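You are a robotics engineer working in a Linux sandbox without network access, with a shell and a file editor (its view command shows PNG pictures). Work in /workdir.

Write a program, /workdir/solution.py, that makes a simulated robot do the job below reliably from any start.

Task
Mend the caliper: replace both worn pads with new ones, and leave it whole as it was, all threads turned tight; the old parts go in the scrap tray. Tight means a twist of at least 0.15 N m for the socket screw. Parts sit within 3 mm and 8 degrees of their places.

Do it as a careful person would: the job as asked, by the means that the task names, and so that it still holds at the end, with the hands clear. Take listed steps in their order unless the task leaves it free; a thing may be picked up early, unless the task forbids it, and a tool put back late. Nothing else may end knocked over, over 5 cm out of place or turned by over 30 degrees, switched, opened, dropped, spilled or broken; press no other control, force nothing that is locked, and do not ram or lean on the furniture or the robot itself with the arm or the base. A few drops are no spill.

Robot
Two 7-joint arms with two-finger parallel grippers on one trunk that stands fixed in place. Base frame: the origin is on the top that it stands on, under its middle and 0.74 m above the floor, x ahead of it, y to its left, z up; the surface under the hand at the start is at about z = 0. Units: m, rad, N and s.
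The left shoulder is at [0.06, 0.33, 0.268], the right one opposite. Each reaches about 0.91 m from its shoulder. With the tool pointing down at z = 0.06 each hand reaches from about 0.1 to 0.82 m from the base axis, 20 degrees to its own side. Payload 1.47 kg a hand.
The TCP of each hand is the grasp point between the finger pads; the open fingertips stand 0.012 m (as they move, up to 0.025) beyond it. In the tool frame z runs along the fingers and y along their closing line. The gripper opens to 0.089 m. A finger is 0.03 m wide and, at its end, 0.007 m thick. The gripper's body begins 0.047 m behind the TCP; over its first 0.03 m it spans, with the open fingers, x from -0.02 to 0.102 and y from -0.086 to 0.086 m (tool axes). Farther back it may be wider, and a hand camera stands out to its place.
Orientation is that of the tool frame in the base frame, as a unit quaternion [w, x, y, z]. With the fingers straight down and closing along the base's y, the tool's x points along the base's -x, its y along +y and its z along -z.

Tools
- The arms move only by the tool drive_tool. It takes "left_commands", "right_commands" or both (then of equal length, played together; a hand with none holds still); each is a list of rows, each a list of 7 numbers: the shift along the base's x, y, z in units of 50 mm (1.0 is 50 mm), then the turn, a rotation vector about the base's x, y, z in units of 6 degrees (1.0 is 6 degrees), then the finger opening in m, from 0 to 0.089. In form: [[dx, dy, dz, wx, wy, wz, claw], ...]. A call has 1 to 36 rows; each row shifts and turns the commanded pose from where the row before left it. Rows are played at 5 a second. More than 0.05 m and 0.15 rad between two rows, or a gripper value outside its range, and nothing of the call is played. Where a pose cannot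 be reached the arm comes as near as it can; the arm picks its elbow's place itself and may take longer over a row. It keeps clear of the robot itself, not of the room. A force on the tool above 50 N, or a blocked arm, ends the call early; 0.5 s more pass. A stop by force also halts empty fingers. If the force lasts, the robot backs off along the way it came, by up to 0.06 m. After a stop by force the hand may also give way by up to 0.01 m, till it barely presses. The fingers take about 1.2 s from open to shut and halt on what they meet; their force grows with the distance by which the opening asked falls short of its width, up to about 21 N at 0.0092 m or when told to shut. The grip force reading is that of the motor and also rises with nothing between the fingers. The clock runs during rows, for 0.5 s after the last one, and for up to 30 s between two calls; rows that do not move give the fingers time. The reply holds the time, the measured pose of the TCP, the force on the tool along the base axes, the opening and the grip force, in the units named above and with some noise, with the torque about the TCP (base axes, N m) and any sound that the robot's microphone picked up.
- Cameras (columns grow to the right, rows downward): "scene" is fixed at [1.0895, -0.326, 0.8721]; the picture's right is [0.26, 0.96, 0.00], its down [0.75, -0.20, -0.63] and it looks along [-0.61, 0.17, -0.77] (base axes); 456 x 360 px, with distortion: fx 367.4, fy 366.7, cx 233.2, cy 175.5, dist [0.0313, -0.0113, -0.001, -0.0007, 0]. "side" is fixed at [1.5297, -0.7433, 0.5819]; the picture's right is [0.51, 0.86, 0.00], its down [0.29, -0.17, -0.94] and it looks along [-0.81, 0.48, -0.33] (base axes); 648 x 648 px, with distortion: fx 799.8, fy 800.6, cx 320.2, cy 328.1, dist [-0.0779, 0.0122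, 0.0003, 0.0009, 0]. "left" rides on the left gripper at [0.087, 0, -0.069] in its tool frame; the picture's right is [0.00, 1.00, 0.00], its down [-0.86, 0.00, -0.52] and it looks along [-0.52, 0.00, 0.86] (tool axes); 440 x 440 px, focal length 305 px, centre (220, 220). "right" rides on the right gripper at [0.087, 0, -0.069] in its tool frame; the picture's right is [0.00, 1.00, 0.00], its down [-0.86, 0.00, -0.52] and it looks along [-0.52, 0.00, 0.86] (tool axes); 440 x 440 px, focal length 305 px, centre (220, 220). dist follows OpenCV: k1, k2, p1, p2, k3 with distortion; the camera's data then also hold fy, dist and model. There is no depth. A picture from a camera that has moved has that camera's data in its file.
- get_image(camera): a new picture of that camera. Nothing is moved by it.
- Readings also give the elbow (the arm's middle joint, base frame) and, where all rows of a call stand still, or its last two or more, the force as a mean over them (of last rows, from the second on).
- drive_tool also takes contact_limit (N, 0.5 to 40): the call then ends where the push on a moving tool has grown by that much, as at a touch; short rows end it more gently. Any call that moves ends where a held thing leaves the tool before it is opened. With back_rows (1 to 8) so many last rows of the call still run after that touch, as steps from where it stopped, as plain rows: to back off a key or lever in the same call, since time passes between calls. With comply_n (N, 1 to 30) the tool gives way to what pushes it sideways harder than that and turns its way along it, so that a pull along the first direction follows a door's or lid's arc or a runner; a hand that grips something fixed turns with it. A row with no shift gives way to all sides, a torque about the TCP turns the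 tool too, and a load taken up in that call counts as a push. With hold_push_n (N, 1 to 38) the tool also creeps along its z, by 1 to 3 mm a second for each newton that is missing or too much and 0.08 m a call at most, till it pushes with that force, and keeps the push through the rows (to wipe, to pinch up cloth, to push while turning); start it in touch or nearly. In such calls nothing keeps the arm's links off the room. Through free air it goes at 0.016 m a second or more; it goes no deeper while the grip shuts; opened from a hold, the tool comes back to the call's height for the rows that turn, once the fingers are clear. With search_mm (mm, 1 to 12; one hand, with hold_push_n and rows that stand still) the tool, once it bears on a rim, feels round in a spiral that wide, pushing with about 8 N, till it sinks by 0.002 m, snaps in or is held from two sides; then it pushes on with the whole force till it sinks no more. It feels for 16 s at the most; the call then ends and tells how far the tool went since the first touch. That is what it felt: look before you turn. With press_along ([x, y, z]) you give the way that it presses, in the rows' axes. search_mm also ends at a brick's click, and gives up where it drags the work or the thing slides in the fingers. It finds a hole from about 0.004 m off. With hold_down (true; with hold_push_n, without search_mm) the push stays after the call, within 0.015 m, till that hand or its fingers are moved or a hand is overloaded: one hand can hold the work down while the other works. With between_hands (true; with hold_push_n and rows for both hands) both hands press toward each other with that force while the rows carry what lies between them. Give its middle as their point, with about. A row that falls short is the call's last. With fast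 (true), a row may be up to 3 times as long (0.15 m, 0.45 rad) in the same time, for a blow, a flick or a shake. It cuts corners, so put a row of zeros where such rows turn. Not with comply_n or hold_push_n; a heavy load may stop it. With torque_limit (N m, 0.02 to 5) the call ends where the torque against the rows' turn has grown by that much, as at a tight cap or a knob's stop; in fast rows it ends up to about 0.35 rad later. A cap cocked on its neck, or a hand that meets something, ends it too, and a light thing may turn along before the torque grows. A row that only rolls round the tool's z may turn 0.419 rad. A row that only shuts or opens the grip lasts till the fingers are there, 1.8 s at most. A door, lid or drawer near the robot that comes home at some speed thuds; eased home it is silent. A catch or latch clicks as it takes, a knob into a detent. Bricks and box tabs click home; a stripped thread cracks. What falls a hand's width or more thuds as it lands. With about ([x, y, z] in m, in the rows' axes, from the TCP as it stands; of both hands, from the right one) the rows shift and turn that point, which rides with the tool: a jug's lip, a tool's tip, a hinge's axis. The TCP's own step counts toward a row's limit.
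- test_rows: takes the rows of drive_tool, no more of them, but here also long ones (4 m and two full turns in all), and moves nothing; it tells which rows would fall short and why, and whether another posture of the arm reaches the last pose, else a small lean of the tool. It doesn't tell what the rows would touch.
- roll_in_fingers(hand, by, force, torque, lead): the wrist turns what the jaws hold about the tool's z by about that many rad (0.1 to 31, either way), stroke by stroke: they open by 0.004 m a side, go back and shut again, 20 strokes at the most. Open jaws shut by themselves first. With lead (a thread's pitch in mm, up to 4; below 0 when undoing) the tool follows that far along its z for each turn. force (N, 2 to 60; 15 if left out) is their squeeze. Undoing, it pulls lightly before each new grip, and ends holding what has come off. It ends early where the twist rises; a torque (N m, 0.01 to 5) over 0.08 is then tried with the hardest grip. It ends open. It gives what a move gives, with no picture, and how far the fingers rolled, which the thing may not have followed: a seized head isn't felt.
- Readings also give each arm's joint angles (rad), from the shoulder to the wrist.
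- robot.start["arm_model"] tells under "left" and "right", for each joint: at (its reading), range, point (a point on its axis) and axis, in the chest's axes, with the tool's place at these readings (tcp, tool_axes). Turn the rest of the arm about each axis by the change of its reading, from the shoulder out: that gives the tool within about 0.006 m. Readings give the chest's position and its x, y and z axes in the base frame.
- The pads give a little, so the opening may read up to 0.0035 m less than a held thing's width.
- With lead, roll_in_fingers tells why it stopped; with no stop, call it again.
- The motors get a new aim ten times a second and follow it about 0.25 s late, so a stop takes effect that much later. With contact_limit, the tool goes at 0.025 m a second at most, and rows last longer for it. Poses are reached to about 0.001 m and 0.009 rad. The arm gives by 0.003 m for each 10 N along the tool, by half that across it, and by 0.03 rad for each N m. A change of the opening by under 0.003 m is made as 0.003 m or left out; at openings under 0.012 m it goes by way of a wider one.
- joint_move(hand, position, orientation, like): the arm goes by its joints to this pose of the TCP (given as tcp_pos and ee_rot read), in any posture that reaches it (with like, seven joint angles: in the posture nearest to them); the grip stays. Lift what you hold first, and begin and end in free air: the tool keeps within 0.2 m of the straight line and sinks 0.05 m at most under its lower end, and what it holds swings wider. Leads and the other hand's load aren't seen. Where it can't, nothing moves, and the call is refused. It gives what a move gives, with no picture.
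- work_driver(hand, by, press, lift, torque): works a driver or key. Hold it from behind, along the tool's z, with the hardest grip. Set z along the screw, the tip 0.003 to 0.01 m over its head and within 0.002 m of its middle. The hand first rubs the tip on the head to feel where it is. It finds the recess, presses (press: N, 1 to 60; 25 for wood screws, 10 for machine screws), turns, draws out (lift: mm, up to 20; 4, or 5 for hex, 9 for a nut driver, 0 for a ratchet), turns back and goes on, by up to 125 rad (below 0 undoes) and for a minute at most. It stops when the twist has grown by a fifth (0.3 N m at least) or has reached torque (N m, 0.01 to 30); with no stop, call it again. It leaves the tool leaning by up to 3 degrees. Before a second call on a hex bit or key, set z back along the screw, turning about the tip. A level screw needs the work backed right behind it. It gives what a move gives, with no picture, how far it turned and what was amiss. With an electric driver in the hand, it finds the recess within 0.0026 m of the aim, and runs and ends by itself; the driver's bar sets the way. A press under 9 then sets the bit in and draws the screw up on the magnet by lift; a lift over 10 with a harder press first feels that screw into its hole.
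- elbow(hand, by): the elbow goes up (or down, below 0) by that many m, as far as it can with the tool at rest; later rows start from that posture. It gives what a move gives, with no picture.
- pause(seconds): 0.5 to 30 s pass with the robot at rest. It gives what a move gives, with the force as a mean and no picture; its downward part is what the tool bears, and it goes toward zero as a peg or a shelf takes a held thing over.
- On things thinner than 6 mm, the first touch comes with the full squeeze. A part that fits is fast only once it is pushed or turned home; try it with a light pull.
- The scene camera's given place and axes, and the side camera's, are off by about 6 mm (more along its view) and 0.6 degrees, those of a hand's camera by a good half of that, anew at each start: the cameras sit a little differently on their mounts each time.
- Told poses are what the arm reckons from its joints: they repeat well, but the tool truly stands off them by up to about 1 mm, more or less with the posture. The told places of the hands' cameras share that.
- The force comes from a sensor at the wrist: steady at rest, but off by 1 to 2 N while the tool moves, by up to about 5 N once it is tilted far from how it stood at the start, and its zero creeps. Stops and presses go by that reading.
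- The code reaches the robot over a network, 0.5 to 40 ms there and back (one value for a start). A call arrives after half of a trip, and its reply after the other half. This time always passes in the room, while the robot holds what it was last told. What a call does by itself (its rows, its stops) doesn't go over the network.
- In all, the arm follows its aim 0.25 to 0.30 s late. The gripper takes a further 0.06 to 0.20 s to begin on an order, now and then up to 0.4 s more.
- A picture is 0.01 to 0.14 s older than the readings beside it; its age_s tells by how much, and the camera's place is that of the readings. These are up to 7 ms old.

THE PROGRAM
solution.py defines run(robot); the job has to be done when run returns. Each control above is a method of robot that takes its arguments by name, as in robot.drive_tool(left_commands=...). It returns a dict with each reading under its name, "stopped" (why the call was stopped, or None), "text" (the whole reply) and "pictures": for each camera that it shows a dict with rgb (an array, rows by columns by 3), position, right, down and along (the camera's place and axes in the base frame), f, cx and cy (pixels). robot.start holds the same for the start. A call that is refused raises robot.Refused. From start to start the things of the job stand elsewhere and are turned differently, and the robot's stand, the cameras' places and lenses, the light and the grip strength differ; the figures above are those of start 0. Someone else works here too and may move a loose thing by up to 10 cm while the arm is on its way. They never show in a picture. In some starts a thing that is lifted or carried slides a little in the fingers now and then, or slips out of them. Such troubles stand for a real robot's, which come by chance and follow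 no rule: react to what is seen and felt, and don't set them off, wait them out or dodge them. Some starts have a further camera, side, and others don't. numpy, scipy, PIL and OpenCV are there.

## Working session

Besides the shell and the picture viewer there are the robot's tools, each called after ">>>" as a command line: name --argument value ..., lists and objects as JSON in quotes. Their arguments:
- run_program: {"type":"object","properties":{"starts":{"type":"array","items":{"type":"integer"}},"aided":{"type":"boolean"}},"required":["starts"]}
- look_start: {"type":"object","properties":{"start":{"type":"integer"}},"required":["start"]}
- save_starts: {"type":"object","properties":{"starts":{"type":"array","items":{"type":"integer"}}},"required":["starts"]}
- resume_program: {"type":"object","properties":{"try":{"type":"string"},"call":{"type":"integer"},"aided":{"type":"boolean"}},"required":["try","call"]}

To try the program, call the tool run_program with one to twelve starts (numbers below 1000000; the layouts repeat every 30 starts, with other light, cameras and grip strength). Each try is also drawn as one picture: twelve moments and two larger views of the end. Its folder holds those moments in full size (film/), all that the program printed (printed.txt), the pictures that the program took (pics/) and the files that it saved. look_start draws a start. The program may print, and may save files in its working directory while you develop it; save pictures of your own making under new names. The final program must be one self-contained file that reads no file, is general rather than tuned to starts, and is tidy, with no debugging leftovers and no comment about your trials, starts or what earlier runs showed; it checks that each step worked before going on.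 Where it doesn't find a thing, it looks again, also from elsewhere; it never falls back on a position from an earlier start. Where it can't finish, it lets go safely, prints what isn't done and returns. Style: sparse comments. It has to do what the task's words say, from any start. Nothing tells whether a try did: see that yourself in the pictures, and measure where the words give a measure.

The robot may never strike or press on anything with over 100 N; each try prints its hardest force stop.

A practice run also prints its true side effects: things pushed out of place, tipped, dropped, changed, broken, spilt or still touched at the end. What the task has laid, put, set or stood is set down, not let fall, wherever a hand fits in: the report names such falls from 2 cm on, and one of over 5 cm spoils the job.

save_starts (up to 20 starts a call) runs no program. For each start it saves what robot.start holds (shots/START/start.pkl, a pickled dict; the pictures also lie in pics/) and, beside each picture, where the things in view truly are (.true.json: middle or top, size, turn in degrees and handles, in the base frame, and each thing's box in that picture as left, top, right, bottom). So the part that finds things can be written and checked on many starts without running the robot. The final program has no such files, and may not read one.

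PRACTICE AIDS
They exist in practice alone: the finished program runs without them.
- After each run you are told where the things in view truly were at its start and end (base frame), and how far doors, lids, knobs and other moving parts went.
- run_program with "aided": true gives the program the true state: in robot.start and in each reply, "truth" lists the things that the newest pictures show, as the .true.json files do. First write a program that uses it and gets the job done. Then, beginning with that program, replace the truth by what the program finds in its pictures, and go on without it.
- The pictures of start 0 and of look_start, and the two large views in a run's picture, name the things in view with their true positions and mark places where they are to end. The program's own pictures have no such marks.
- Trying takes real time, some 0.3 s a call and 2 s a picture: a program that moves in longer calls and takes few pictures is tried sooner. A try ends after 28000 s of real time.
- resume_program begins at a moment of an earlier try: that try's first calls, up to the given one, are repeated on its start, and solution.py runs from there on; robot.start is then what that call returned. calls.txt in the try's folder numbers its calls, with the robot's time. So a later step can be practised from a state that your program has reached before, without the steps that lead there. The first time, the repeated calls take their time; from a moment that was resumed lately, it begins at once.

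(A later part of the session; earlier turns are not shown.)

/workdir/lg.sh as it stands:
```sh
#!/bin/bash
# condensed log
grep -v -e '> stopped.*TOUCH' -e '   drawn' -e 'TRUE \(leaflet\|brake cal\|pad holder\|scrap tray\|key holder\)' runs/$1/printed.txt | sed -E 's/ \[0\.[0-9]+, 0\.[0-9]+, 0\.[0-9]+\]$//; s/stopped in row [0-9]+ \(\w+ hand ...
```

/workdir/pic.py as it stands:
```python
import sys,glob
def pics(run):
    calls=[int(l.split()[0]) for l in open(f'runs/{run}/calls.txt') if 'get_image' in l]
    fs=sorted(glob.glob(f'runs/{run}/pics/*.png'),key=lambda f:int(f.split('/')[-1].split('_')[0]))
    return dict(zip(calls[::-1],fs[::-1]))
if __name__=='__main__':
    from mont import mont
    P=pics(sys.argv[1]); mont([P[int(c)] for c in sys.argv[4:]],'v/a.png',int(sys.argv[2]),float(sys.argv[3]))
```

```bash
cd /workdir && ./lg.sh 032_start123 130 | grep -e ===== -e felt -e TROUBLE -e 'gauge key' -e 'stroke' -e 'lowered key' -e 'BINDS F' -e 'tighten ' -e 'TRUE socket'| sed -E 's/\] \[[^]]*\] (None|stopped.*)$/] \1/; s/stopped in row.*/STOP/' | cut -c1-100 | awk -F'[][ ]' '$2>320 && $2<660' | head -130
```

```text
[322 546s] TRUE socket screw [0.607, -0.1, 0.122] -94.0
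[322 546s] TRUE socket screw [0.525, -0.182, 0.122] -146.0
[322 546s] ===== 13 tighten screw 1
[333 562s] gauge key 0.7671 [-1.6 0.1 -0.3 3.8 16.4 1.5] 0.0181
[335 566s] felt -0.0007 [0.12 0.46 3.08]
[337 570s] felt 0.0078 [-0.56 0.41 3.45]
[340 576s] stroke [0.8233 1.2121 6.7271] [1. 0.9 3.8] [-0.17 0.07 0.02] None
[344 586s] stroke [0.2059 0.3133 9.2249] [-0.7 1.2 4.2] [-0.13 0.2 0.02] None
[347 594s] stroke [0.0682 0.2468 7.8251] [-0.9 1. 4.1] [-0.09 0.21 0.02] None
[351 604s] stroke [0.2161 0.3325 6.8252] [-1.2 0.7 4.3] [-0.2 0.21 0.01] None
[356 614s] TRUE socket screw [0.607, -0.1, 0.118] -178.0
[356 614s] gauge key 0.8082 [ 0.9 -0.1 -3.6 -2.9 -16.9 0.6] 0.0181
[358 619s] felt -0.0003 [-0.73 0.4 3.07]
[360 622s] felt 0.0041 [-0.6 0.5 2.62]
[364 629s] stroke [0.2106 0.6327 2.4367] [-0.3 0.5 3.4] [-0.16 0.13 0.01] None
[367 638s] stroke [0.1211 0.1721 8.6388] [-0.5 0. 4.8] [-0.19 0.02 0. ] None
[372 648s] TRUE socket screw [0.607, -0.1, 0.116] 115.0
[372 648s] gauge key 0.825 [ 0.7 0.1 -6.9 1.3 -6.9 -2.8] 0.0181
[375 652s] gauge key 0.8875 [-0.3 -0.1 -5.7 -0.7 -6.1 1.9] 0.0181
[377 658s] lowered key 0.0004 T [-0.1 1. 0.1] [-0.1 -0.2 0.4 -0.3 0.2 -4.3]
[391 674s] gauge key 0.7424 [ 1.7 0.2 -3.1 3.9 -108.7 -1.9] 0.0181
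[393 677s] gauge key 0.7571 [-0. -0.1 0.7 1.7 -0.6 -0.5] 0.0181
[396 684s] lowered key 0.0011 T [0.6 0.6 0.2] [-0.6 0. 1.1 -5.1 -0. -2.3]
[410 701s] gauge key 0.7558 [ -7.9 0.1 -4.7 1.1 134. -1.8] 0.0181
[413 706s] gauge key 0.8265 [-0.6 0.1 -7.9 -2.1 35.7 0.3] 0.0181
[415 712s] lowered key -0.0007 T [0.5 1. 0.5] [ 0.4 0.1 -0.7 4.5 1.1 2. ]
[428 728s] gauge key 0.8171 [ 1.5 -0. -10.9 1.4 -7.9 0.4] 0.0181
[431 732s] gauge key 0.8171 [-0.4 0.3 -0. 0.5 3.5 0.2] 0.0181
[433 738s] lowered key -0.001 T [0.2 0.9 0.3] [-0. -0.3 -1. -2.2 3.3 5.5]
[448 756s] gauge key 0.7805 [-2.4 -0.7 -9.8 -9.3 6.9 0.1] 0.0181
[451 759s] gauge key 0.8049 [-0.1 -0.3 -0.2 -1.3 -0.3 1. ] 0.0181
[453 766s] lowered key -0.0007 T [0.7 0.5 0.2] [ 0.7 -0.4 -0.7 0.1 -2.2 4.6]
[466 781s] gauge key 0.7945 [-0.1 0.6 0.1 8.7 2.2 -0.5] 0.0181
[468 784s] gauge key 0.8293 [ 0. -0.2 -5.6 0.5 3.6 2.7] 0.0181
[470 790s] lowered key -0.0005 T [0.5 0.6 0.3] [ 0.3 -0.3 -0.5 -3.7 -1.8 -2.7]
[483 808s] gauge key 0.7917 [ 0.1 0.1 0.5 5.2 -1.3 0.8] 0.0181
[485 812s] felt -0.0003 [-0.4 0.45 2.72]
[487 816s] felt 0.0024 [0.31 0.48 2.38]
[490 822s] stroke [ 1.8669 -1.7228 6.9347] [ 1.6 -0.8 5. ] [-0.25 0. 0. ] None
[495 832s] TRUE socket screw [0.607, -0.1, 0.116] 112.0
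[495 832s] gauge key 0.831 [ 0. 0.4 0.7 1.7 -1.1 -2. ] 0.0181
[497 836s] felt -0.0002 [-0.17 0.44 2.85]
[499 840s] felt 0.0002 [-0.15 0.4 1.94]
[504 852s] stroke [ 1.4835 -1.4852 -0.7557] [ 1.8 -1.1 4. ] [-0.27 -0.06 0.01] None
[509 867s] stroke [ 1.198 -1.3537 -1.0495] [ 2.7 -1. 2.1] [-0.19 -0.12 0.01] None
[513 881s] stroke [ 0.9225 -0.1188 3.6441] [-0.1 0.7 3.9] [-0.12 0.09 0. ] None
[515 884s] TROUBLE a screw could not be turned tight
[518 890s] TRUE socket screw [0.607, -0.1, 0.116] -86.0
[518 890s] gauge key 0.8714 [-1.8 -0.1 2.8 0.9 14.5 1.6] 0.0178
[520 896s] lowered key 0.0004 T [0.1 0.6 0.7] [ 0.1 -0.4 0.4 -2.5 2.3 2.5]
[537 915s] gauge key 0.7794 [ 6.1 -0.8 0.6 -5.4 -58.4 -0.3] 0.0181
[539 919s] felt 0.0005 [-0.41 0.27 3.16]
[541 923s] felt 0.002 [-0.1 0.52 2.18]
[545 930s] stroke [ 1.0215 -0.1498 0.7518] [0.8 0.5 3.7] [-0.05 0.08 0.02] None
[549 939s] stroke [-1.0333 -0.353 0.0587] [1. 0.8 1. ] [-0.1 0.01 0.01] STOP
[550 940s] tighten 0.03 -0.0001
[551 942s] tighten 0.32 -0.0001
[552 943s] tighten 0.36 -0.0002
[557 952s] TRUE socket screw [0.607, -0.1, 0.115] -113.0
[557 952s] gauge key 0.8406 [-0.3 0.4 0.4 1.9 1.1 0.5] 0.0181
[559 956s] felt -0.0004 [-0.09 0.4 3.14]
[561 960s] felt 0.0006 [0.05 0.44 2.14]
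[563 963s] ===== 14 tighten screw 2
[566 971s] TRUE socket screw [0.607, -0.1, 0.114] -113.0
[566 971s] gauge key 0.6812 [ 0.2 -0.2 -0.4 -2.7 -2.4 -0.4] 0.0181
[568 975s] felt -0.0004 [-0.22 0.4 2.98]
[570 979s] felt 0.0076 [-0.35 0.33 3.39]
[573 985s] stroke [ 0.5161 -0.5082 6.0448] [ 0.4 -0.4 5.2] [-0.21 0.19 0.02] None
[577 995s] stroke [ 2.2244 1.1715 10.6466] [1.4 1.1 4.8] [0. 0.01 0. ] None
[582 1005s] TRUE socket screw [0.525, -0.182, 0.121] -69.0
[582 1005s] gauge key 0.7536 [ 0.7 0.1 -0.5 -1.6 -5.5 -2.6] 0.0181
[584 1009s] felt -0.0 [-0.34 0.25 2.96]
[586 1013s] felt 0.0067 [-0.42 0.37 3.25]
[589 1019s] stroke [ 0.593 -0.7581 4.9286] [ 0.5 -1.2 4.7] [-0.26 0.18 0.01] None
[593 1028s] stroke [ 0.1717 -0.9301 4.0259] [ 0.2 -0.8 3.8] [-0.17 0.2 0.01] None
[596 1038s] stroke [ 0.3668 -0.5235 2.8299] [ 0.4 -1.2 3.6] [-0.15 0.14 0. ] None
[601 1048s] stroke [ 1.2298 -1.1929 7.7259] [-2.3 -2. 4.1] [-0.36 0.39 0.02] None
[605 1058s] TRUE socket screw [0.525, -0.182, 0.117] -124.0
[605 1058s] gauge key 0.775 [ -2.1 0.6 -11.6 3.3 40. 0.9] 0.0181
[608 1061s] gauge key 0.875 [ 0.2 0.2 -0.3 3.7 -2. -0. ] 0.0181
[610 1068s] lowered key -0.001 T [0.5 0.5 0.5] [ 0.4 -0.3 -1. -1.4 0.7 3.9]
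[625 1085s] gauge key 0.6197 [ 0.7 0.2 0.9 4.3 -9.2 1. ] 0.0181
[627 1088s] gauge key 0.7286 [ 4. 0.4 0.6 8. -38.9 -1.1] 0.0181
[629 1094s] lowered key -0.0011 T [0.8 0.4 0.5] [ 0.1 0.1 -1.1 0.4 1.2 -2.8]
[643 1110s] gauge key 0.726 [-4.4 0.2 0.6 3.5 92.6 1. ] 0.0181
[645 1113s] gauge key 0.8205 [ 0.3 -0. -1.1 1.3 2.6 0.6] 0.0181
[647 1119s] lowered key 0.0005 T [0.8 0.3 0.7] [ 0.4 -0.5 0.5 -1. -2.7 4. ]
```

```bash
cd /workdir && for r in runs/0{21,22,23,24,25,26,28,30}*; do grep -h -e "hunt " $r/printed.txt | cut -c1-90 | sed "s|^|${r#runs/} |" | head -12; done; cat e6.py; ./lg.sh 032_start149 150 | grep -v -e settle -e poised -e 'BINDS True' -e 'spot key' -e 'TRUE \(new\|pad\|worn\|ret\)' -e stroke -e 'gauge wide' -e inspect | awk -F'[][ ]' '$2>=842 && $2<=860 || $2>=1164 && $2<1260' | head -70
```

```text
021_start112 [102 184s] hunt key 0.7332 0.863 [ 0.1332 -0.0443  0.0539] [[0.13, 0.99, -0.06], [-0.99, 0
021_start112 [286 482s] hunt worn pad 2 0.6354 0.584 [ 0.269  -0.4383  0.0762] [[0.69, -0.71, 0.13], [0
021_start112 [318 532s] hunt worn pad 2 0.6595 0.6749 [ 0.2687 -0.4379  0.0735] [[0.7, -0.71, 0.1], [0.
021_start112 [346 574s] hunt worn pad 2 0.683 0.67 [ 0.2692 -0.4385  0.0726] [[0.7, -0.71, 0.07], [0.69
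021_start112 [374 630s] hunt worn pad 2 0.6631 0.643 [ 0.27   -0.4393  0.0727] [[0.71, -0.71, 0.06], [0
022_start112 [287 481s] hunt worn pad 2 0.6989 0.7973 caliper [ 0.2666 -0.4401  0.0723] [[0.71, -0.71, 
022_start112 [328 546s] hunt new pad 1 0.749 0.903 None [ 0.2826 -0.2025  0.0079] [[0.96, -0.27, -0.01]
023_start112 [330 547s] hunt new pad 1 0.7376 0.9074 None [ 0.2351 -0.1916  0.0083] [[1.0, -0.07, -0.0]
023_start112 [365 601s] hunt new pad 1 0.7774 0.8945 None [ 0.6136 -0.3884  0.0071] [[-0.07, -1.0, 0.0]
023_start112 [422 686s] hunt new pad 1 0.7925 0.9147 None [ 0.5199 -0.3645  0.0069] [[0.08, 1.0, 0.01],
023_start112 [454 735s] hunt new pad 1 0.7913 0.9316 None [ 0.5399 -0.383   0.008 ] [[0.08, 1.0, 0.01],
024_start112 [326 543s] hunt new pad 1 0.743 0.875 None [ 0.2749 -0.1794  0.0087] [[1.0, -0.05, -0.02],
024_start112 [414 655s] hunt new pad 2 0.7295 0.8259 None [ 0.2139 -0.14    0.0067] [[0.34, -0.94, -0.0
025_start112 [418 658s] hunt new pad 2 0.7704 0.7688 None [ 0.1841 -0.1719  0.0055] [[0.06, -1.0, -0.0]
025_start112 [505 790s] hunt spring 1 0.5604 0.6683 None [ 0.4987 -0.3045  0.0124] [[-0.4, -0.83, 0.4],
026_start111 [133 272s] hunt key 1.3556 0.6312 None [0.4419 0.5203 0.0064] [[0.65, 0.76, -0.0], [-0.05,
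026_start111 [196 370s] hunt spring 1 1.2805 0.6803 None [0.3918 0.3993 0.0067] [[-0.74, -0.67, 0.0], [
026_start111 [315 533s] hunt spring 1 1.3199 0.7513 None [0.4811 0.3828 0.0069] [[0.67, -0.74, -0.0], [
026_start111 [418 679s] hunt spring 1 1.2985 0.6853 None [0.4813 0.3826 0.0067] [[0.68, -0.74, -0.0], [
026_start111 [509 802s] hunt spring 1 1.3266 0.7208 None [0.4809 0.3828 0.0068] [[0.68, -0.74, -0.0], [
026_start111 [602 926s] hunt spring 1 1.298 0.6904 None [0.4812 0.383  0.0068] [[0.68, -0.74, 0.0], [-0
026_start111 [703 1067s] hunt spring 1 1.3026 0.7208 None [0.4809 0.3828 0.0067] [[0.68, -0.73, -0.0], 
026_start111 [803 1209s] hunt spring 1 1.3045 0.6919 None [0.4818 0.3833 0.0068] [[0.67, -0.75, 0.0], [
028_start121 [246 432s] hunt bar 1.7071 0.9108 caliper [ 0.282  -0.4249  0.1188] [[-0.71, 0.71, 0.02], 
030_start134 [405 959s] hunt bar 1.6655 0.8568 caliper [ 0.7    -0.2     0.1187] [[-0.0, 1.0, 0.01], [-
030_start134 [433 999s] hunt bar 1.6339 0.8193 caliper [ 0.6992 -0.1997  0.1189] [[0.0, 1.0, 0.01], [-1
030_start134 [462 1043s] hunt bar 1.6648 0.8524 caliper [ 0.6992 -0.2001  0.1191] [[-0.0, 1.0, 0.01], [
030_start134 [491 1089s] hunt bar 1.568 0.761 caliper [ 0.6992 -0.2005  0.1184] [[-0.0, 1.0, 0.0], [-1.
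030_start134 [519 1129s] hunt bar 1.7128 0.9037 caliper [ 0.6994 -0.2004  0.1186] [[0.0, 1.0, 0.01], [-
030_start134 [548 1173s] hunt bar 1.6502 0.8568 caliper [ 0.6995 -0.2006  0.1188] [[0.0, 1.0, 0.01], [-
030_start134 [578 1218s] hunt bar 1.6549 0.8391 caliper [ 0.7001 -0.2004  0.1193] [[-0.0, 1.0, 0.02], [
_put = Handler.put
def put(self, base, place, entry, slack=3.5 * MM):
    k = _LAST.get('step'); arm = self.arm
    if DROPS.get(k):
        frac = DROPS[k].pop(0)
        T = raised(self.tool_for(base.pose @ place if base else place), entry + 0.012)
        A, B, last = self.route(T, arm.opening)
        arm.move(A)
        if B is not None and frac > 0:
            mid = arm.joints + (last - arm.joints) * frac
            arm.jump(arm.chain(mid)[0], mid)
        trace('FORCED DROP', self.held.name, (arm.pose @ self.hold)[:3, 3])
        arm.grip(self.grasp.claw); arm.grip(0); arm.opening = 0
        self.check_hold()
    return _put(self, base, place, entry, slack)
Handler.put = put
def run(robot): dev_run(robot, STOP)
[842 1607s] TROUBLE a screw could not be turned tight
[845 1612s] TRUE hex key [0.454, -0.534, 0.105] 172.0
[845 1612s] gauge key 0.85 [ 12.3 -0.3 2. -3. -145.3 -0.3] 0.018
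[845 1612s] SLID
[845 1612s] set_down there is no room to set the key down as it is held
[849 1617s] TRUE hex key [0.599, -0.402, 0.058] -158.0
[849 1617s] gauge key 0.7541 [-0.4 -0.1 0.4 0.1 6.8 -1.3] 0.018
[855 1628s] lowered key -0.0002 T [-0.2 -1.2 0.9] [ 0.9 0.1 -0.2 5.3 3.7 -0.4]
[857 1630s] <drive_tool> heard: thud
[857 1630s] TROUBLE the key had to be left to tip over
[1164 2217s] TROUBLE a screw could not be turned tight
[1167 2222s] TRUE hex key [0.446, -0.531, 0.104] -13.0
[1167 2222s] gauge key 0.8485 [ 10.4 -0.3 2.1 -2.5 -118.2 0.6] 0.018
[1167 2222s] SLID
[1169 2222s] TRUE hex key [0.45, -0.532, 0.103] -13.0
[1169 2222s] gauge key 0.9091 [-0.2 -0. 0. 0.2 1.5 0.2] 0.018
[1169 2222s] locate holder 0.6905 [-0.1 1.1 -0.5 -0.7 0.8 2.6]
[1169 2222s] set_down there is no room to set the key down as it is held
[1173 2228s] TRUE hex key [0.578, -0.36, 0.057] 18.0
[1173 2228s] gauge key 0.7846 [ 0.6 -0. 0.1 -2.1 -6.2 -1.4] 0.018
[1175 2234s] lowered key 0.0002 T [ 0.1 -0.9 1.1] [ 0.2 -0. 0.2 6.1 0.3 2.4]
[1177 2236s] TROUBLE the key had to be left to tip over
[1181 2242s] TRUE hex key [0.57, -0.339, 0.009] 8.0
[1191 2257s] hunt key 1.5055 0.7437 None [ 0.5693 -0.3391 0.0059] [[0.99, 0.15, 0.0], [-0.01, 0.07, 1.0], [0.15, -0.99, 0.07]]
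[1191 2257s] take key 0.07 [ 0. -0.83 -0.56] [ 0.4517 -0.5283 0.005 ]
[1194 2263s] locate key 0.726 [-0.2 1.6 0.1 0.9 0.8 -5.8]
[1196 2264s] locate key 0.6107 [-0.1 -0.1 -0. 1.4 1.2 2.1]
[1198 2268s] gripped 0.07 [ 0.4 0.4 1. -1.1 -1. -0.6] [-0.33 -0.45 2.88]
[1201 2272s] TRUE hex key [0.569, -0.338, 0.098] 8.0
[1201 2272s] gauge key 0.7923 [ 0.3 0.6 4.4 3. -46.1 2. ] 0.07
[1201 2272s] SLID
[1204 2278s] TRUE hex key [0.451, -0.528, 0.101] 167.0
[1204 2278s] gauge key 0.9124 [ -3.2 -0.4 -0.6 -1.2 -11.6 -0.2] 0.07
[1204 2278s] SLID
[1204 2278s] locate holder 0.7108 [ 0. 0.2 -0.3 -0.9 0.3 5.4]
[1206 2284s] lowered key 0.0014 T [-0.8 -0.3 1.2] [ 0.3 0.7 1.4 2.5 -3. 4.7]
[1207 2284s] TRUE hex key [0.451, -0.531, 0.054] 168.0
[1207 2284s] locate holder 0.6907 [ 0.2 0.4 -0.2 -1.2 0.4 0.5]
[1209 2287s] take key 0.018 [-0.34 0. -0.94] [ 0.4522 -0.5274 0.0061]
[1212 2294s] TRUE hex key [0.451, -0.53, 0.054] 168.0
[1212 2294s] locate holder 0.723 [-0.2 0.1 -0.2 -3.6 4.9 2. ]
[1214 2295s] locate holder 0.8154 [-0. -0.6 -0.1 -4.8 4.7 -3.3]
[1219 2302s] gripped 0.018 [-0. 0.2 -0.3 -2. 0.5 2.7] [-0.15 -0.19 0.54]
[1222 2309s] <joint_move> heard: thud | stopped (right hand): the held thing left the tool; the commanded pose is now the measured one
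[1222 2309s] TROUBLE the key has slipped out of the fingers
[1224 2313s] TROUBLE the arm fell short of its place
[1227 2315s] TRUE hex key [0.695, -0.364, 0.012] -70.0
[1237 2329s] hunt key 1.6337 0.823 None [ 0.6952 -0.3629 0.0079] [[-0.34, 0.94, 0.0], [-0.07, -0.02, 1.0], [0.94, 0.34, 0.07]]
[1237 2329s] take key 0.07 [-0. -1. -0.07] [ 0.5618 -0.3741 0.0033]
[1240 2334s] locate key 0.6689 [-0.6 -0.6 0.1 1.1 0.2 7.6]
[1242 2335s] locate key 0.4932 [ 0.3 -0.3 0.2 1. -0.7 2.3]
[1242 2335s] searched key 0.5517 [ 1.7 -6.4 0.3 -0.2 0. 74.9]
[1245 2340s] gripped 0.072 [-1.2 -1. 2.6 -3.6 -5.1 2.8] [-0.28 -1.83 4.88]
[1248 2343s] TRUE hex key [0.695, -0.364, 0.099] -70.0
[1248 2343s] gauge key 0.6549 [ -0.1 -0.1 5.6 -21.5 -48.5 1.1] 0.072
[1248 2343s] SLID
[1250 2346s] TRUE hex key [0.581, -0.421, 0.039] 171.0
[1250 2346s] gauge key 0.6138 [-0.2 -0.1 0.2 -5.9 -3.7 -1.6] 0.072
[1252 2353s] lowered key -0.0018 T [-0.1 -0.2 1. ] [ 0.6 0.6 -1.8 1.9 5.8 1.3]
[1254 2356s] take key 0.07 [-0. -0.38 -0.93] [ 0.452 -0.5281 0.0047]
[1256 2362s] TRUE hex key [0.58, -0.421, 0.009] 172.0
[1256 2362s] locate key 0.6867 [ 3.1 -2. -0.1 1. -0.2 -43. ]
[1258 2363s] locate key 0.7297 [ 0.5 0. -0.1 0.7 -0.4 -6.4]
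```

```bash
cd /workdir && ./lg.sh 032_start149 150 | grep -v -e settle -e poised -e 'BINDS True' -e 'spot key' -e 'TRUE \(new\|pad\|worn\|ret\)' -e stroke -e inspect | awk -F'[][ ]' '$2>=1259' | head -30; python3 pic.py 032_start149 3 1 1242 1248 1258 1263 1266 1270
```

```text
[1261 2368s] gripped 0.07 [ 0.4 0.1 0. -1.7 0.1 0.6] [-0.19 -0.4 0.94]
[1264 2371s] TRUE hex key [0.58, -0.42, 0.099] 172.0
[1264 2371s] gauge key 0.8372 [-0.9 0.1 3.1 1.3 51.6 -1.8] 0.07
[1264 2371s] SLID
[1267 2380s] TRUE hex key [0.45, -0.532, 0.102] -13.0
[1267 2380s] gauge key 0.7752 [-1.7 0.3 0.1 0.8 16.4 2.1] 0.07
[1267 2380s] SLID
[1267 2380s] locate holder 0.8526 [-0.3 0.6 0.3 -1.6 0.5 -2.5]
[1270 2386s] lowered key 0.0044 T [ 0. -0.1 1.5] [-0. 0.8 4.4 1.8 1.6 2.2]
[1271 2386s] TRUE hex key [0.451, -0.531, 0.054] -13.0
[1271 2386s] locate holder 0.8602 [ 0.3 -0.3 0.1 -2.3 0.9 1.3]
[1273 2389s] take key 0.018 [-0.34 0. -0.94] [ 0.4515 -0.5267 0.0094]
[1276 2395s] TRUE hex key [0.451, -0.527, 0.054] -13.0
[1276 2395s] locate holder 0.6385 [ 0.6 5.5 -0.1 -1. -2.7 -5.1]
[1278 2396s] locate holder 0.6599 [ 0.2 0.1 -0.6 -0.9 -0.4 2.6]
[1281 2401s] gripped 0.018 [-0.4 0.2 0.2 0.4 -0.1 -2.1] [-0.06 -0.38 1.18]
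[1283 2404s] <drive_tool> heard: thud | stopped in row 3 (right hand): the held thing left the tool; the commanded pose is now the measured one
[1283 2404s] TROUBLE the key has slipped out of the fingers
[1287 2408s] TRUE hex key [0.324, -0.551, 0.048] 172.0
[1297 2425s] hunt key 0.8577 0.3125 None [ 0.3185 -0.5861 0.0071] [[-0.99, 0.14, -0.0], [-0.01, -0.07, 1.0], [0.14, 0.99, 0.07]]
[1309 2443s] hunt key 0.8419 0.3282 None [ 0.3286 -0.5153 0.0069] [[0.99, -0.13, -0.0], [0.01, 0.07, 1.0], [-0.13, -0.99, 0.07]]
[1321 2464s] hunt key 0.8848 0.3356 None [ 0.3176 -0.5857 0.007 ] [[-0.99, 0.16, -0.0], [-0.01, -0.07, 1.0], [0.16, 0.98, 0.07]]
[1346 2506s] hunt key 0.8462 0.3148 None [ 0.3179 -0.5865 0.0069] [[-0.99, 0.16, 0.0], [-0.01, -0.07, 1.0], [0.16, 0.99, 0.07]]
[1366 2535s] TROUBLE the key is lost
 File "solution.py", line 1826, in dev_run
 trace('=====', k, name); _LAST['step'] = k; job.attempt(step); save_state(job, k + 1)
 ~~~~~~~~~~~^^^^^^
 File "solution.py", line 1735, in attempt
 self.recover()
 ~~~~~~~~~~~~^^Traceback (most recent call last):
  File "/workdir/pic.py", line 8, in <module>
    P=pics(sys.argv[1]); mont([P[int(c)] for c in sys.argv[4:]],'v/a.png',int(sys.argv[2]),float(sys.argv[3]))
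                               ~^^^^^^^^
KeyError: 1263
```

View /workdir/v/a.png

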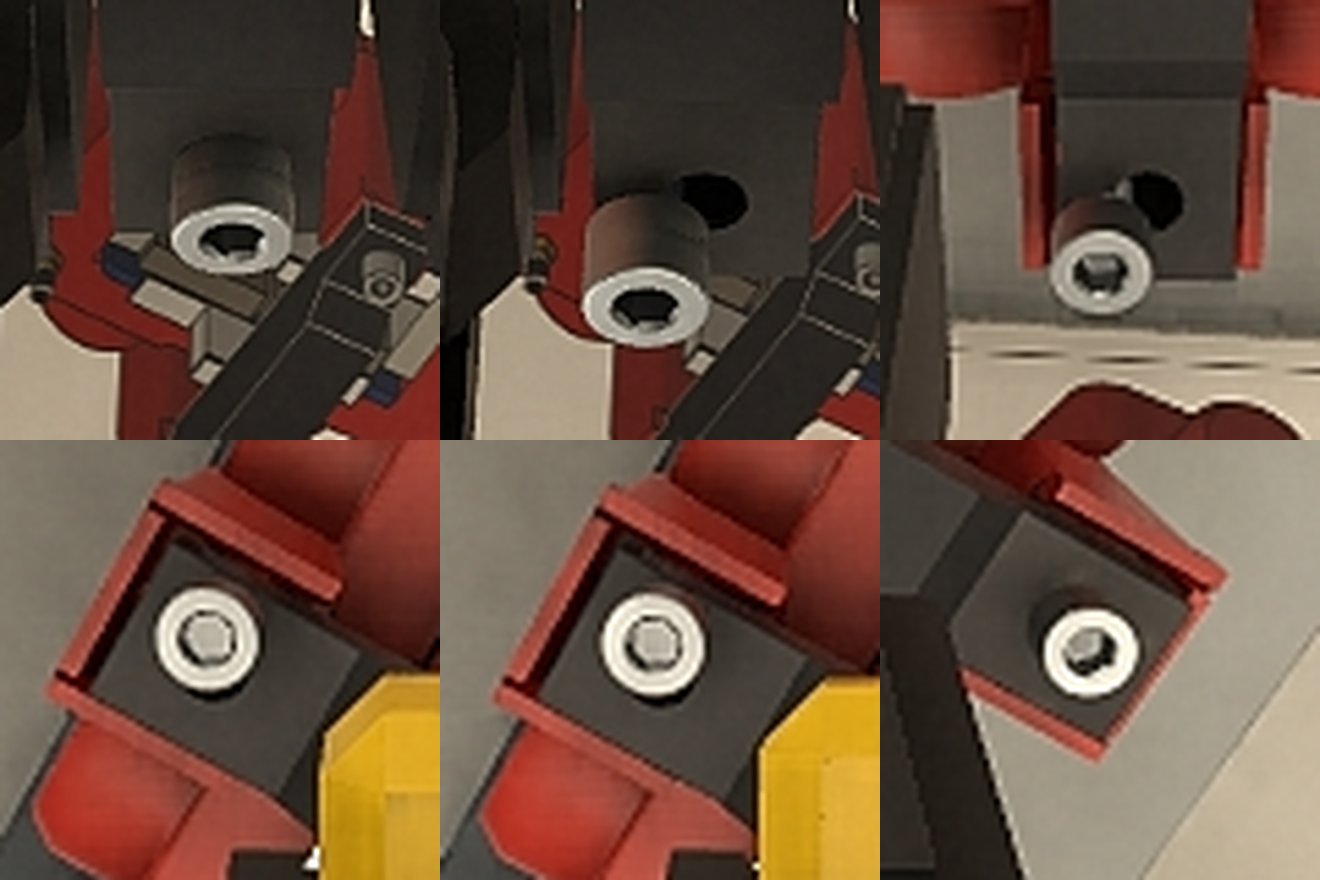

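```bash
cd /workdir && cat t16.py pic.py mock.py ed.py; for f in t20.py t21.py t22.py t23.py; do echo "--- $f"; head -30 $f; done
```

```text
from lib import *
import t2
def jobfrom(f,layout):
    d,_=t2.truth(layout); d=dict(d,arm_model=pickle.load(open(f,'rb'))['start']['arm_model'])
    class R:
        start=d
        class Refused(Exception): pass
    job,tag=load_state(Job,R(),base64.b64encode(open(f,'rb').read()))
    return job
def why(job,T,g):
    arm=job.arm
    low=arm.posture(T)
    if low is None: return 'noIK %.3f'%norm(at(T,-0.247*Z)-arm.shoulder)
    high=arm.posture(raised(T,HOVER),low)
    if high is None: return 'noIKhigh %.3f'%norm(at(raised(T,HOVER),-0.247*Z)-arm.shoulder)
    hands=np.vstack([balls_at(raised(T,h),hand_balls(g.claw)) for h in (0,.008,.02,.045,HOVER)])
    links=np.vstack([arm.link_balls(j)[1] for j in (low,high)])
    r=[]
    for n,bs in [(t.name,grown(placed(t.pose,t.shape.boxes),.008*(t.name=='leaflet'))) for t in job.things.values()]+[('robot',ROBOT[:3])]:
        for w,b in (('hand',hands),('link',links)):
            c=clearance(b,bs)
            if c<0: r.append('%s/%s %.1f'%(n,w,c*1000))
    if clearance(hands,ROBOT[3:])<0: r.append('base')
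    return ' '.join(r) or 'ok j4=%.2f'%high[3]
if __name__=='__main__':
    job=jobfrom(sys.argv[1],int(sys.argv[2]))
    p=job.things['new pad 1']; c=job.things['caliper']; start=p.pose
    for g in GRIPS[p.shape]:
        p.pose=start; a=why(job,p.pose@g.tool,g); out=[]
        if a[:2]=='ok':
            for seat in PAD_SEATS: p.pose=c.pose@seat; out.append(why(job,p.pose@g.tool,g))
        print('w%.0f'%(g.width*1000),np.round((start@g.tool)[:3,2],2),a,out)
import sys,glob
def pics(run):
    calls=[int(l.split()[0]) for l in open(f'runs/{run}/calls.txt') if 'get_image' in l]
    fs=sorted(glob.glob(f'runs/{run}/pics/*.png'),key=lambda f:int(f.split('/')[-1].split('_')[0]))
    return dict(zip(calls[::-1],fs[::-1]))
if __name__=='__main__':
    from mont import mont
    P=pics(sys.argv[1]); mont([P[int(c)] for c in sys.argv[4:]],'v/a.png',int(sys.argv[2]),float(sys.argv[3]))
# kinematic mock: checks planning on every layout
from lib import *
import t2, sys
class Fake:
    def __init__(s,st): s.start=st
LOG=[]
import lib
def trace(*a): pass
lib.trace=trace
def m_play(self,steps,**o):
    for T,claw in steps:
        q=self.posture(T,self.joints,3.05)
        if q is None and T[2,3]<.3: LOG.append('unreach %s'%np.round(T[:3,3],3))
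        elif q is not None:
            if np.abs(q-self.joints).max()>0.7: LOG.append('jointjump %s'%np.round(q-self.joints,1))
            self.joints=q
        self.aim=self.pose=T; self.claw=claw; self.opening=max(claw,JOB.want) if claw==0 else claw
    self.stopped=None; self.t=getattr(self,'t',0)+len(steps)*.2+.5
    return True
def m_jump(self,T,q): self.aim=self.pose=T; self.joints=q; self.t=getattr(self,'t',0)+3
Arm.play,Arm.jump,Arm.view=m_play,m_jump,lambda s:None
class M(Job):
    want=0
    def inspect(s,*a): return False
    def locate(s,*a): return False
    def gauge(s,*a,**k): pass
    def plan(s,part,places,choice):
        g,T=Job.plan(s,part,places,choice)
        if g:
            s.want=g.width
            LOG.append('%s w%.0f lean%.0f->%.0f tilt%.0f'%(part.name.replace(' ',''),g.width*1000,np.degrees(np.arccos(-g.tool[2,2])),np.degrees(np.arccos(-(T@g.tool)[2,2])),np.degrees(np.arccos(min(T[2,2],1)))))
        return g,T
    def feel(s,*a): Job.feel(s,*a); return 0
    def lower(s,target,entry):
        s.arm.move(target@inv(s.hold)); return 0
    def work_screw(s,end,undo):
        s.take_key(); a,b=s.sweep(s.head(end),s.hold)[::1 if undo else -1]
        if undo: LOG.append('sweep %.0f'%np.degrees(b-a))
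        s.aim_key(end,a,b); s.feel_screw(end)
        s.stroke(s.head(end),0,a,b);s.stroke(s.head(end),.007,a,b); s.arm.move(raised(s.arm.aim,.03))
    def find_caliper(s):
        s.add('caliper',CALIPER,s.true['caliper'])
        for arm in s.arms: arm.move(raised(arm.aim,max(.42-arm.aim[2,3],0)))
        s.arm,w=sorted(s.arms,key=lambda a:-norm(a.shoulder-s.true['caliper'][:3,3])); s.park(); s.arm=w
    def find_leaflet(s): s.add('leaflet',LEAFLET,s.true['leaflet'])
    def find(s,k):
        n=[]; Arm.view=lambda a:n.append(1); s.look(s.true[k][:3,3],.33); Arm.view=lambda a:None
        if not n: LOG.append('NOLOOK '+k)
        return s.add(k,FIRST_LOOKS[k][0],s.true[k])
    def calibrate(s): s.travel(pose(s.true['caliper'][:3,3])@flat(0,0,np.pi,.24)@DOWN)
def draw(job,tag):
    im=np.full((420,420,3),255,np.uint8); c=job.things['caliper'].pose[:3,3]
    px=lambda P:np.c_[210-(P[:,1]-c[1])*350,210-(P[:,0]-c[0])*350].astype(np.int32)
    for t in job.things.values():
        for B,h in placed(t.pose,t.shape.boxes): cv2.polylines(im,[cv2.convexHull(px(at(B,CORNERS*h)))],True,(200,0,0) if t.name[:3] in('bar','spr','wor') else (0,0,0))
    for B,h in ROBOT: cv2.polylines(im,[cv2.convexHull(px(at(B,CORNERS*h)))],True,(0,0,255))
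    cv2.putText(im,str(tag),(3,14),0,.5,(0,120,0)); return im
ims=[]; ALL=[t2.truth(s)[1] for s in range(30)]
MI=np.diag([1.,-1,1,1]); ALL+=[{k:MI@T@(MI if k=='holder' else np.diag([-1.,1,1,1])) for k,T in o.items()} for o in ALL]
for s in (map(int,sys.argv[1:]) if sys.argv[1:] else range(30)):
    d,o=t2.truth(s)
    if 'caliper' not in o: print(s,'no caliper'); continue
    for k in set(FIRST_LOOKS)-set(o):
        def dist(o2): return sum(norm(o2[n][:3,3]-o[n][:3,3]) for n in o)/len(o) if all(n in o2 for n in o) and k in o2 else 9
        o2=min(ALL,key=dist); o[k]=pose(o['caliper'][:3,3]-o2['caliper'][:3,3])@o2[k]; print(' (guessed %s %.2f)'%(k,dist(o2)),end='')
    JOB=job=M(Fake(d)); job.true=o; LOG.clear(); t0=time.time()
    try:
        job.prepare()
        for name,f in job.steps():
            if name=='fit new pad 1': ims.append(draw(job,s))
            f()
        res='OK'
    except Trouble as e:
        ims.append(draw(job,'%d fail'%s))
        if len(sys.argv)==2: raise
        res='FAIL at %s: %s'%(name,e)
    print(s,res,'%.0fs cpu'%(time.time()-t0),'|'.join(LOG),flush=True)
if ims: sheet(ims,'v/mock.png',min(5,len(ims)))
def sub(p,old,new):
    p='src/'+p if not p.startswith('./') else p
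    s=open(p).read(); assert s.count(old)==1,(p,s.count(old),old); open(p,'w').write(s.replace(old,new))
def between(p,a,b,new):
    p='src/'+p; s=open(p).read(); i=s.index(a); j=s.index(b,i) if b else len(s); open(p,'w').write(s[:i]+new+s[j:])
--- t20.py
from t16 import *
st=state('runs/022_start112/state_305.pkl')
v=hview('runs/023_start112/pics/386_right.png',st['mount'],0.03)
P=flat(0.235,-0.191,rad(-4))@NEW_PAD.lying(-90); T=raised(P,0.09); point=Z*0.061
across=v.tool[:3,1]; along=np.cross(across,Z)/norm(np.cross(across,Z))
axes=pose(at(T,point),np.c_[along,across,np.cross(along,across)])
ims=[]
for a in range(0,70,4):
    t=axes@spin(Y*rad(a))@inv(axes)@T
    s,S=scan(NEW_PAD,[t],grid(along,Z,0.0075,0.75*MM)-Z*0.003,[v],blur=.5*MM)
    F,sh=refine(NEW_PAD,S,[v],spread_of(1.5,.5,1.5,.7,2,.7),axes=axes)
    s2=scan(NEW_PAD,[F],np.zeros((1,3)),[v],blur=.5*MM)[0]
    print(a,round(s,2),round(sh,2),round(s2,2),np.round((at(F,point)-at(T,point))*1000,1),round(np.degrees(norm(gap_between(T,F)[3:]))),np.round(at(F,NEW_PAD.middle),3))
    if a in (24,44): ims.append(show(v,[(NEW_PAD,F)],2,(60,130,380,330)))
sheet(ims,'v/a.png',2)
--- t21.py
from t16 import *
from pic import pics
P=pics('025_start112')
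job=jobfrom('runs/025_start112/state_483.pkl',22)
p=job.things['spring 1']; p.lost=True; others=job.boxes(); ims=[]
for cs in ((501,503,505),(511,513,515),(521,523,525)):
  views=[hview(P[c],job.arm.mount,0.089 if c<506 else .02) for c in cs]
  for a in (0,90,180):
    _,T=search(SPRING,[T@SPRING.lying(a) for T in yawed(pose((.5,-.303,0)),np.arange(0,360,12))],views,0.03,others)
    T,sh=refine(SPRING,T,views,STANDING,others)
    s=scan(SPRING,[T],np.zeros((1,3)),views,others,MM)[0]
    c=climb(SPRING,T,views,others)
    print(cs,a,round(s,2),round(sh,2),np.round(at(T,SPRING.middle),4),round(np.degrees(yaw_of(T))),'climb',np.round(c[:2],2),np.round(c[2][:3,2],2))
    if cs[0]==511 and a!=90:
      for v in views:
        u=v.project(at(T,SPRING.middle)); ims.append(show(v,[(SPRING,T)],4,(u[0]-50,u[1]-50,u[0]+50,u[1]+50),str(a)))
sheet(ims,'v/a.png',3)
--- t22.py
from t16 import *
from pic import pics
P=pics('025_start112')
job=jobfrom('runs/025_start112/state_483.pkl',22)
p=job.things['spring 1']; p.lost=True; p.pose=raised(p.pose,.1)
for cs,c,span in (((501,503,505),(.3736,-.4018,0),.15),((511,513,515),(.5,-.3,0),.024)):
  views=[hview(P[c],job.arm.mount,0.089 if c<506 else .02) for c in cs]; t0=time.time()
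  m,sh,T,b=job.spot(p,np.array(c),span,views); print(m,sh,at(T,SPRING.middle),T[:3,2],time.time()-t0)
print(job.spot(p,np.array((.45,-.5,0)),.1,[hview(P[c],job.arm.mount,0.089) for c in (501,503,505)])[:2])
print(job.spot(p,np.array((.45,-.5,0)),.1,[])[:2])
--- t23.py
from t16 import *
from pic import pics
def mk(kind):
    blocks=twinned('x', (-17.6, 17.6, -5.2, 5.2, 0, 18), (17.6, 40, -6.6, 6.6, -0.4, 1.2))
    e=[frame(17.6, 5.25, 18, 10, 4),
     mirrored('xy', outline([(17.6, 5.25, 18), (17.6, 5.25, 1.2), (17.6, 6.6, 1.2), (40.1, 6.6, 1.2), (40.1, 0, 1.2)],(5, 0, 7, 3)))]
    if kind>1: e.append(mirrored('y',line((-17,5.25,0),(17,5.25,0),8)))
    return Shape(blocks,e)
shapes=[SPRING,mk(1),mk(2)]
P=pics('021_start111'); ims=[]
def test(job,c,name,T,op,spread=STANDING):
    v=hview(P[c],job.arm.mount,op); others=job.boxes(job.things[name])
    out=[sight(s,T,v,spread,others) for s in shapes]
    print(c,name,[round(o[1],2) for o in out],[np.round(gap_between(out[0][0],o[0])*1000,1).tolist() for o in out[1:]])
    u=v.project(at(out[2][0],SPRING.middle)); ims.append(show(v,[(shapes[2],out[2][0])],3,(u[0]-80,u[1]-60,u[0]+80,u[1]+60),str(c)))
job=jobfrom('runs/021_start111/state_141.pkl',21)
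sp=spread_of(1.2, 1.2, 0.5, 1, 0.5, 1)
test(job,144,'spring 1',job.things['spring 1'].pose,.044,sp); test(job,158,'spring 2',job.things['spring 2'].pose,.044,sp)
job=jobfrom('runs/021_start111/state_292.pkl',21)
for c,n in ((295,1),(297,1),(315,2),(317,2)): test(job,c,f'spring {n}',job.things[f'spring {n}'].pose,.044)
job=jobfrom('runs/021_start111/state_328.pkl',21)
for c,n in ((313,1),(328,2)): test(job,c,f'spring {n}',job.things[f'spring {n}'].pose,.044,sp)
P=pics('026_start111'); job=jobfrom('runs/026_start111/state_169.pkl',21)
T=flat(.4811,.3828,np.arctan2(-.74,.67))@SPRING.lying(90)
for c in (318,321,324,327): test(job,c,'spring 1',T,.044)
sheet(ims,'v/a.png',4)
```

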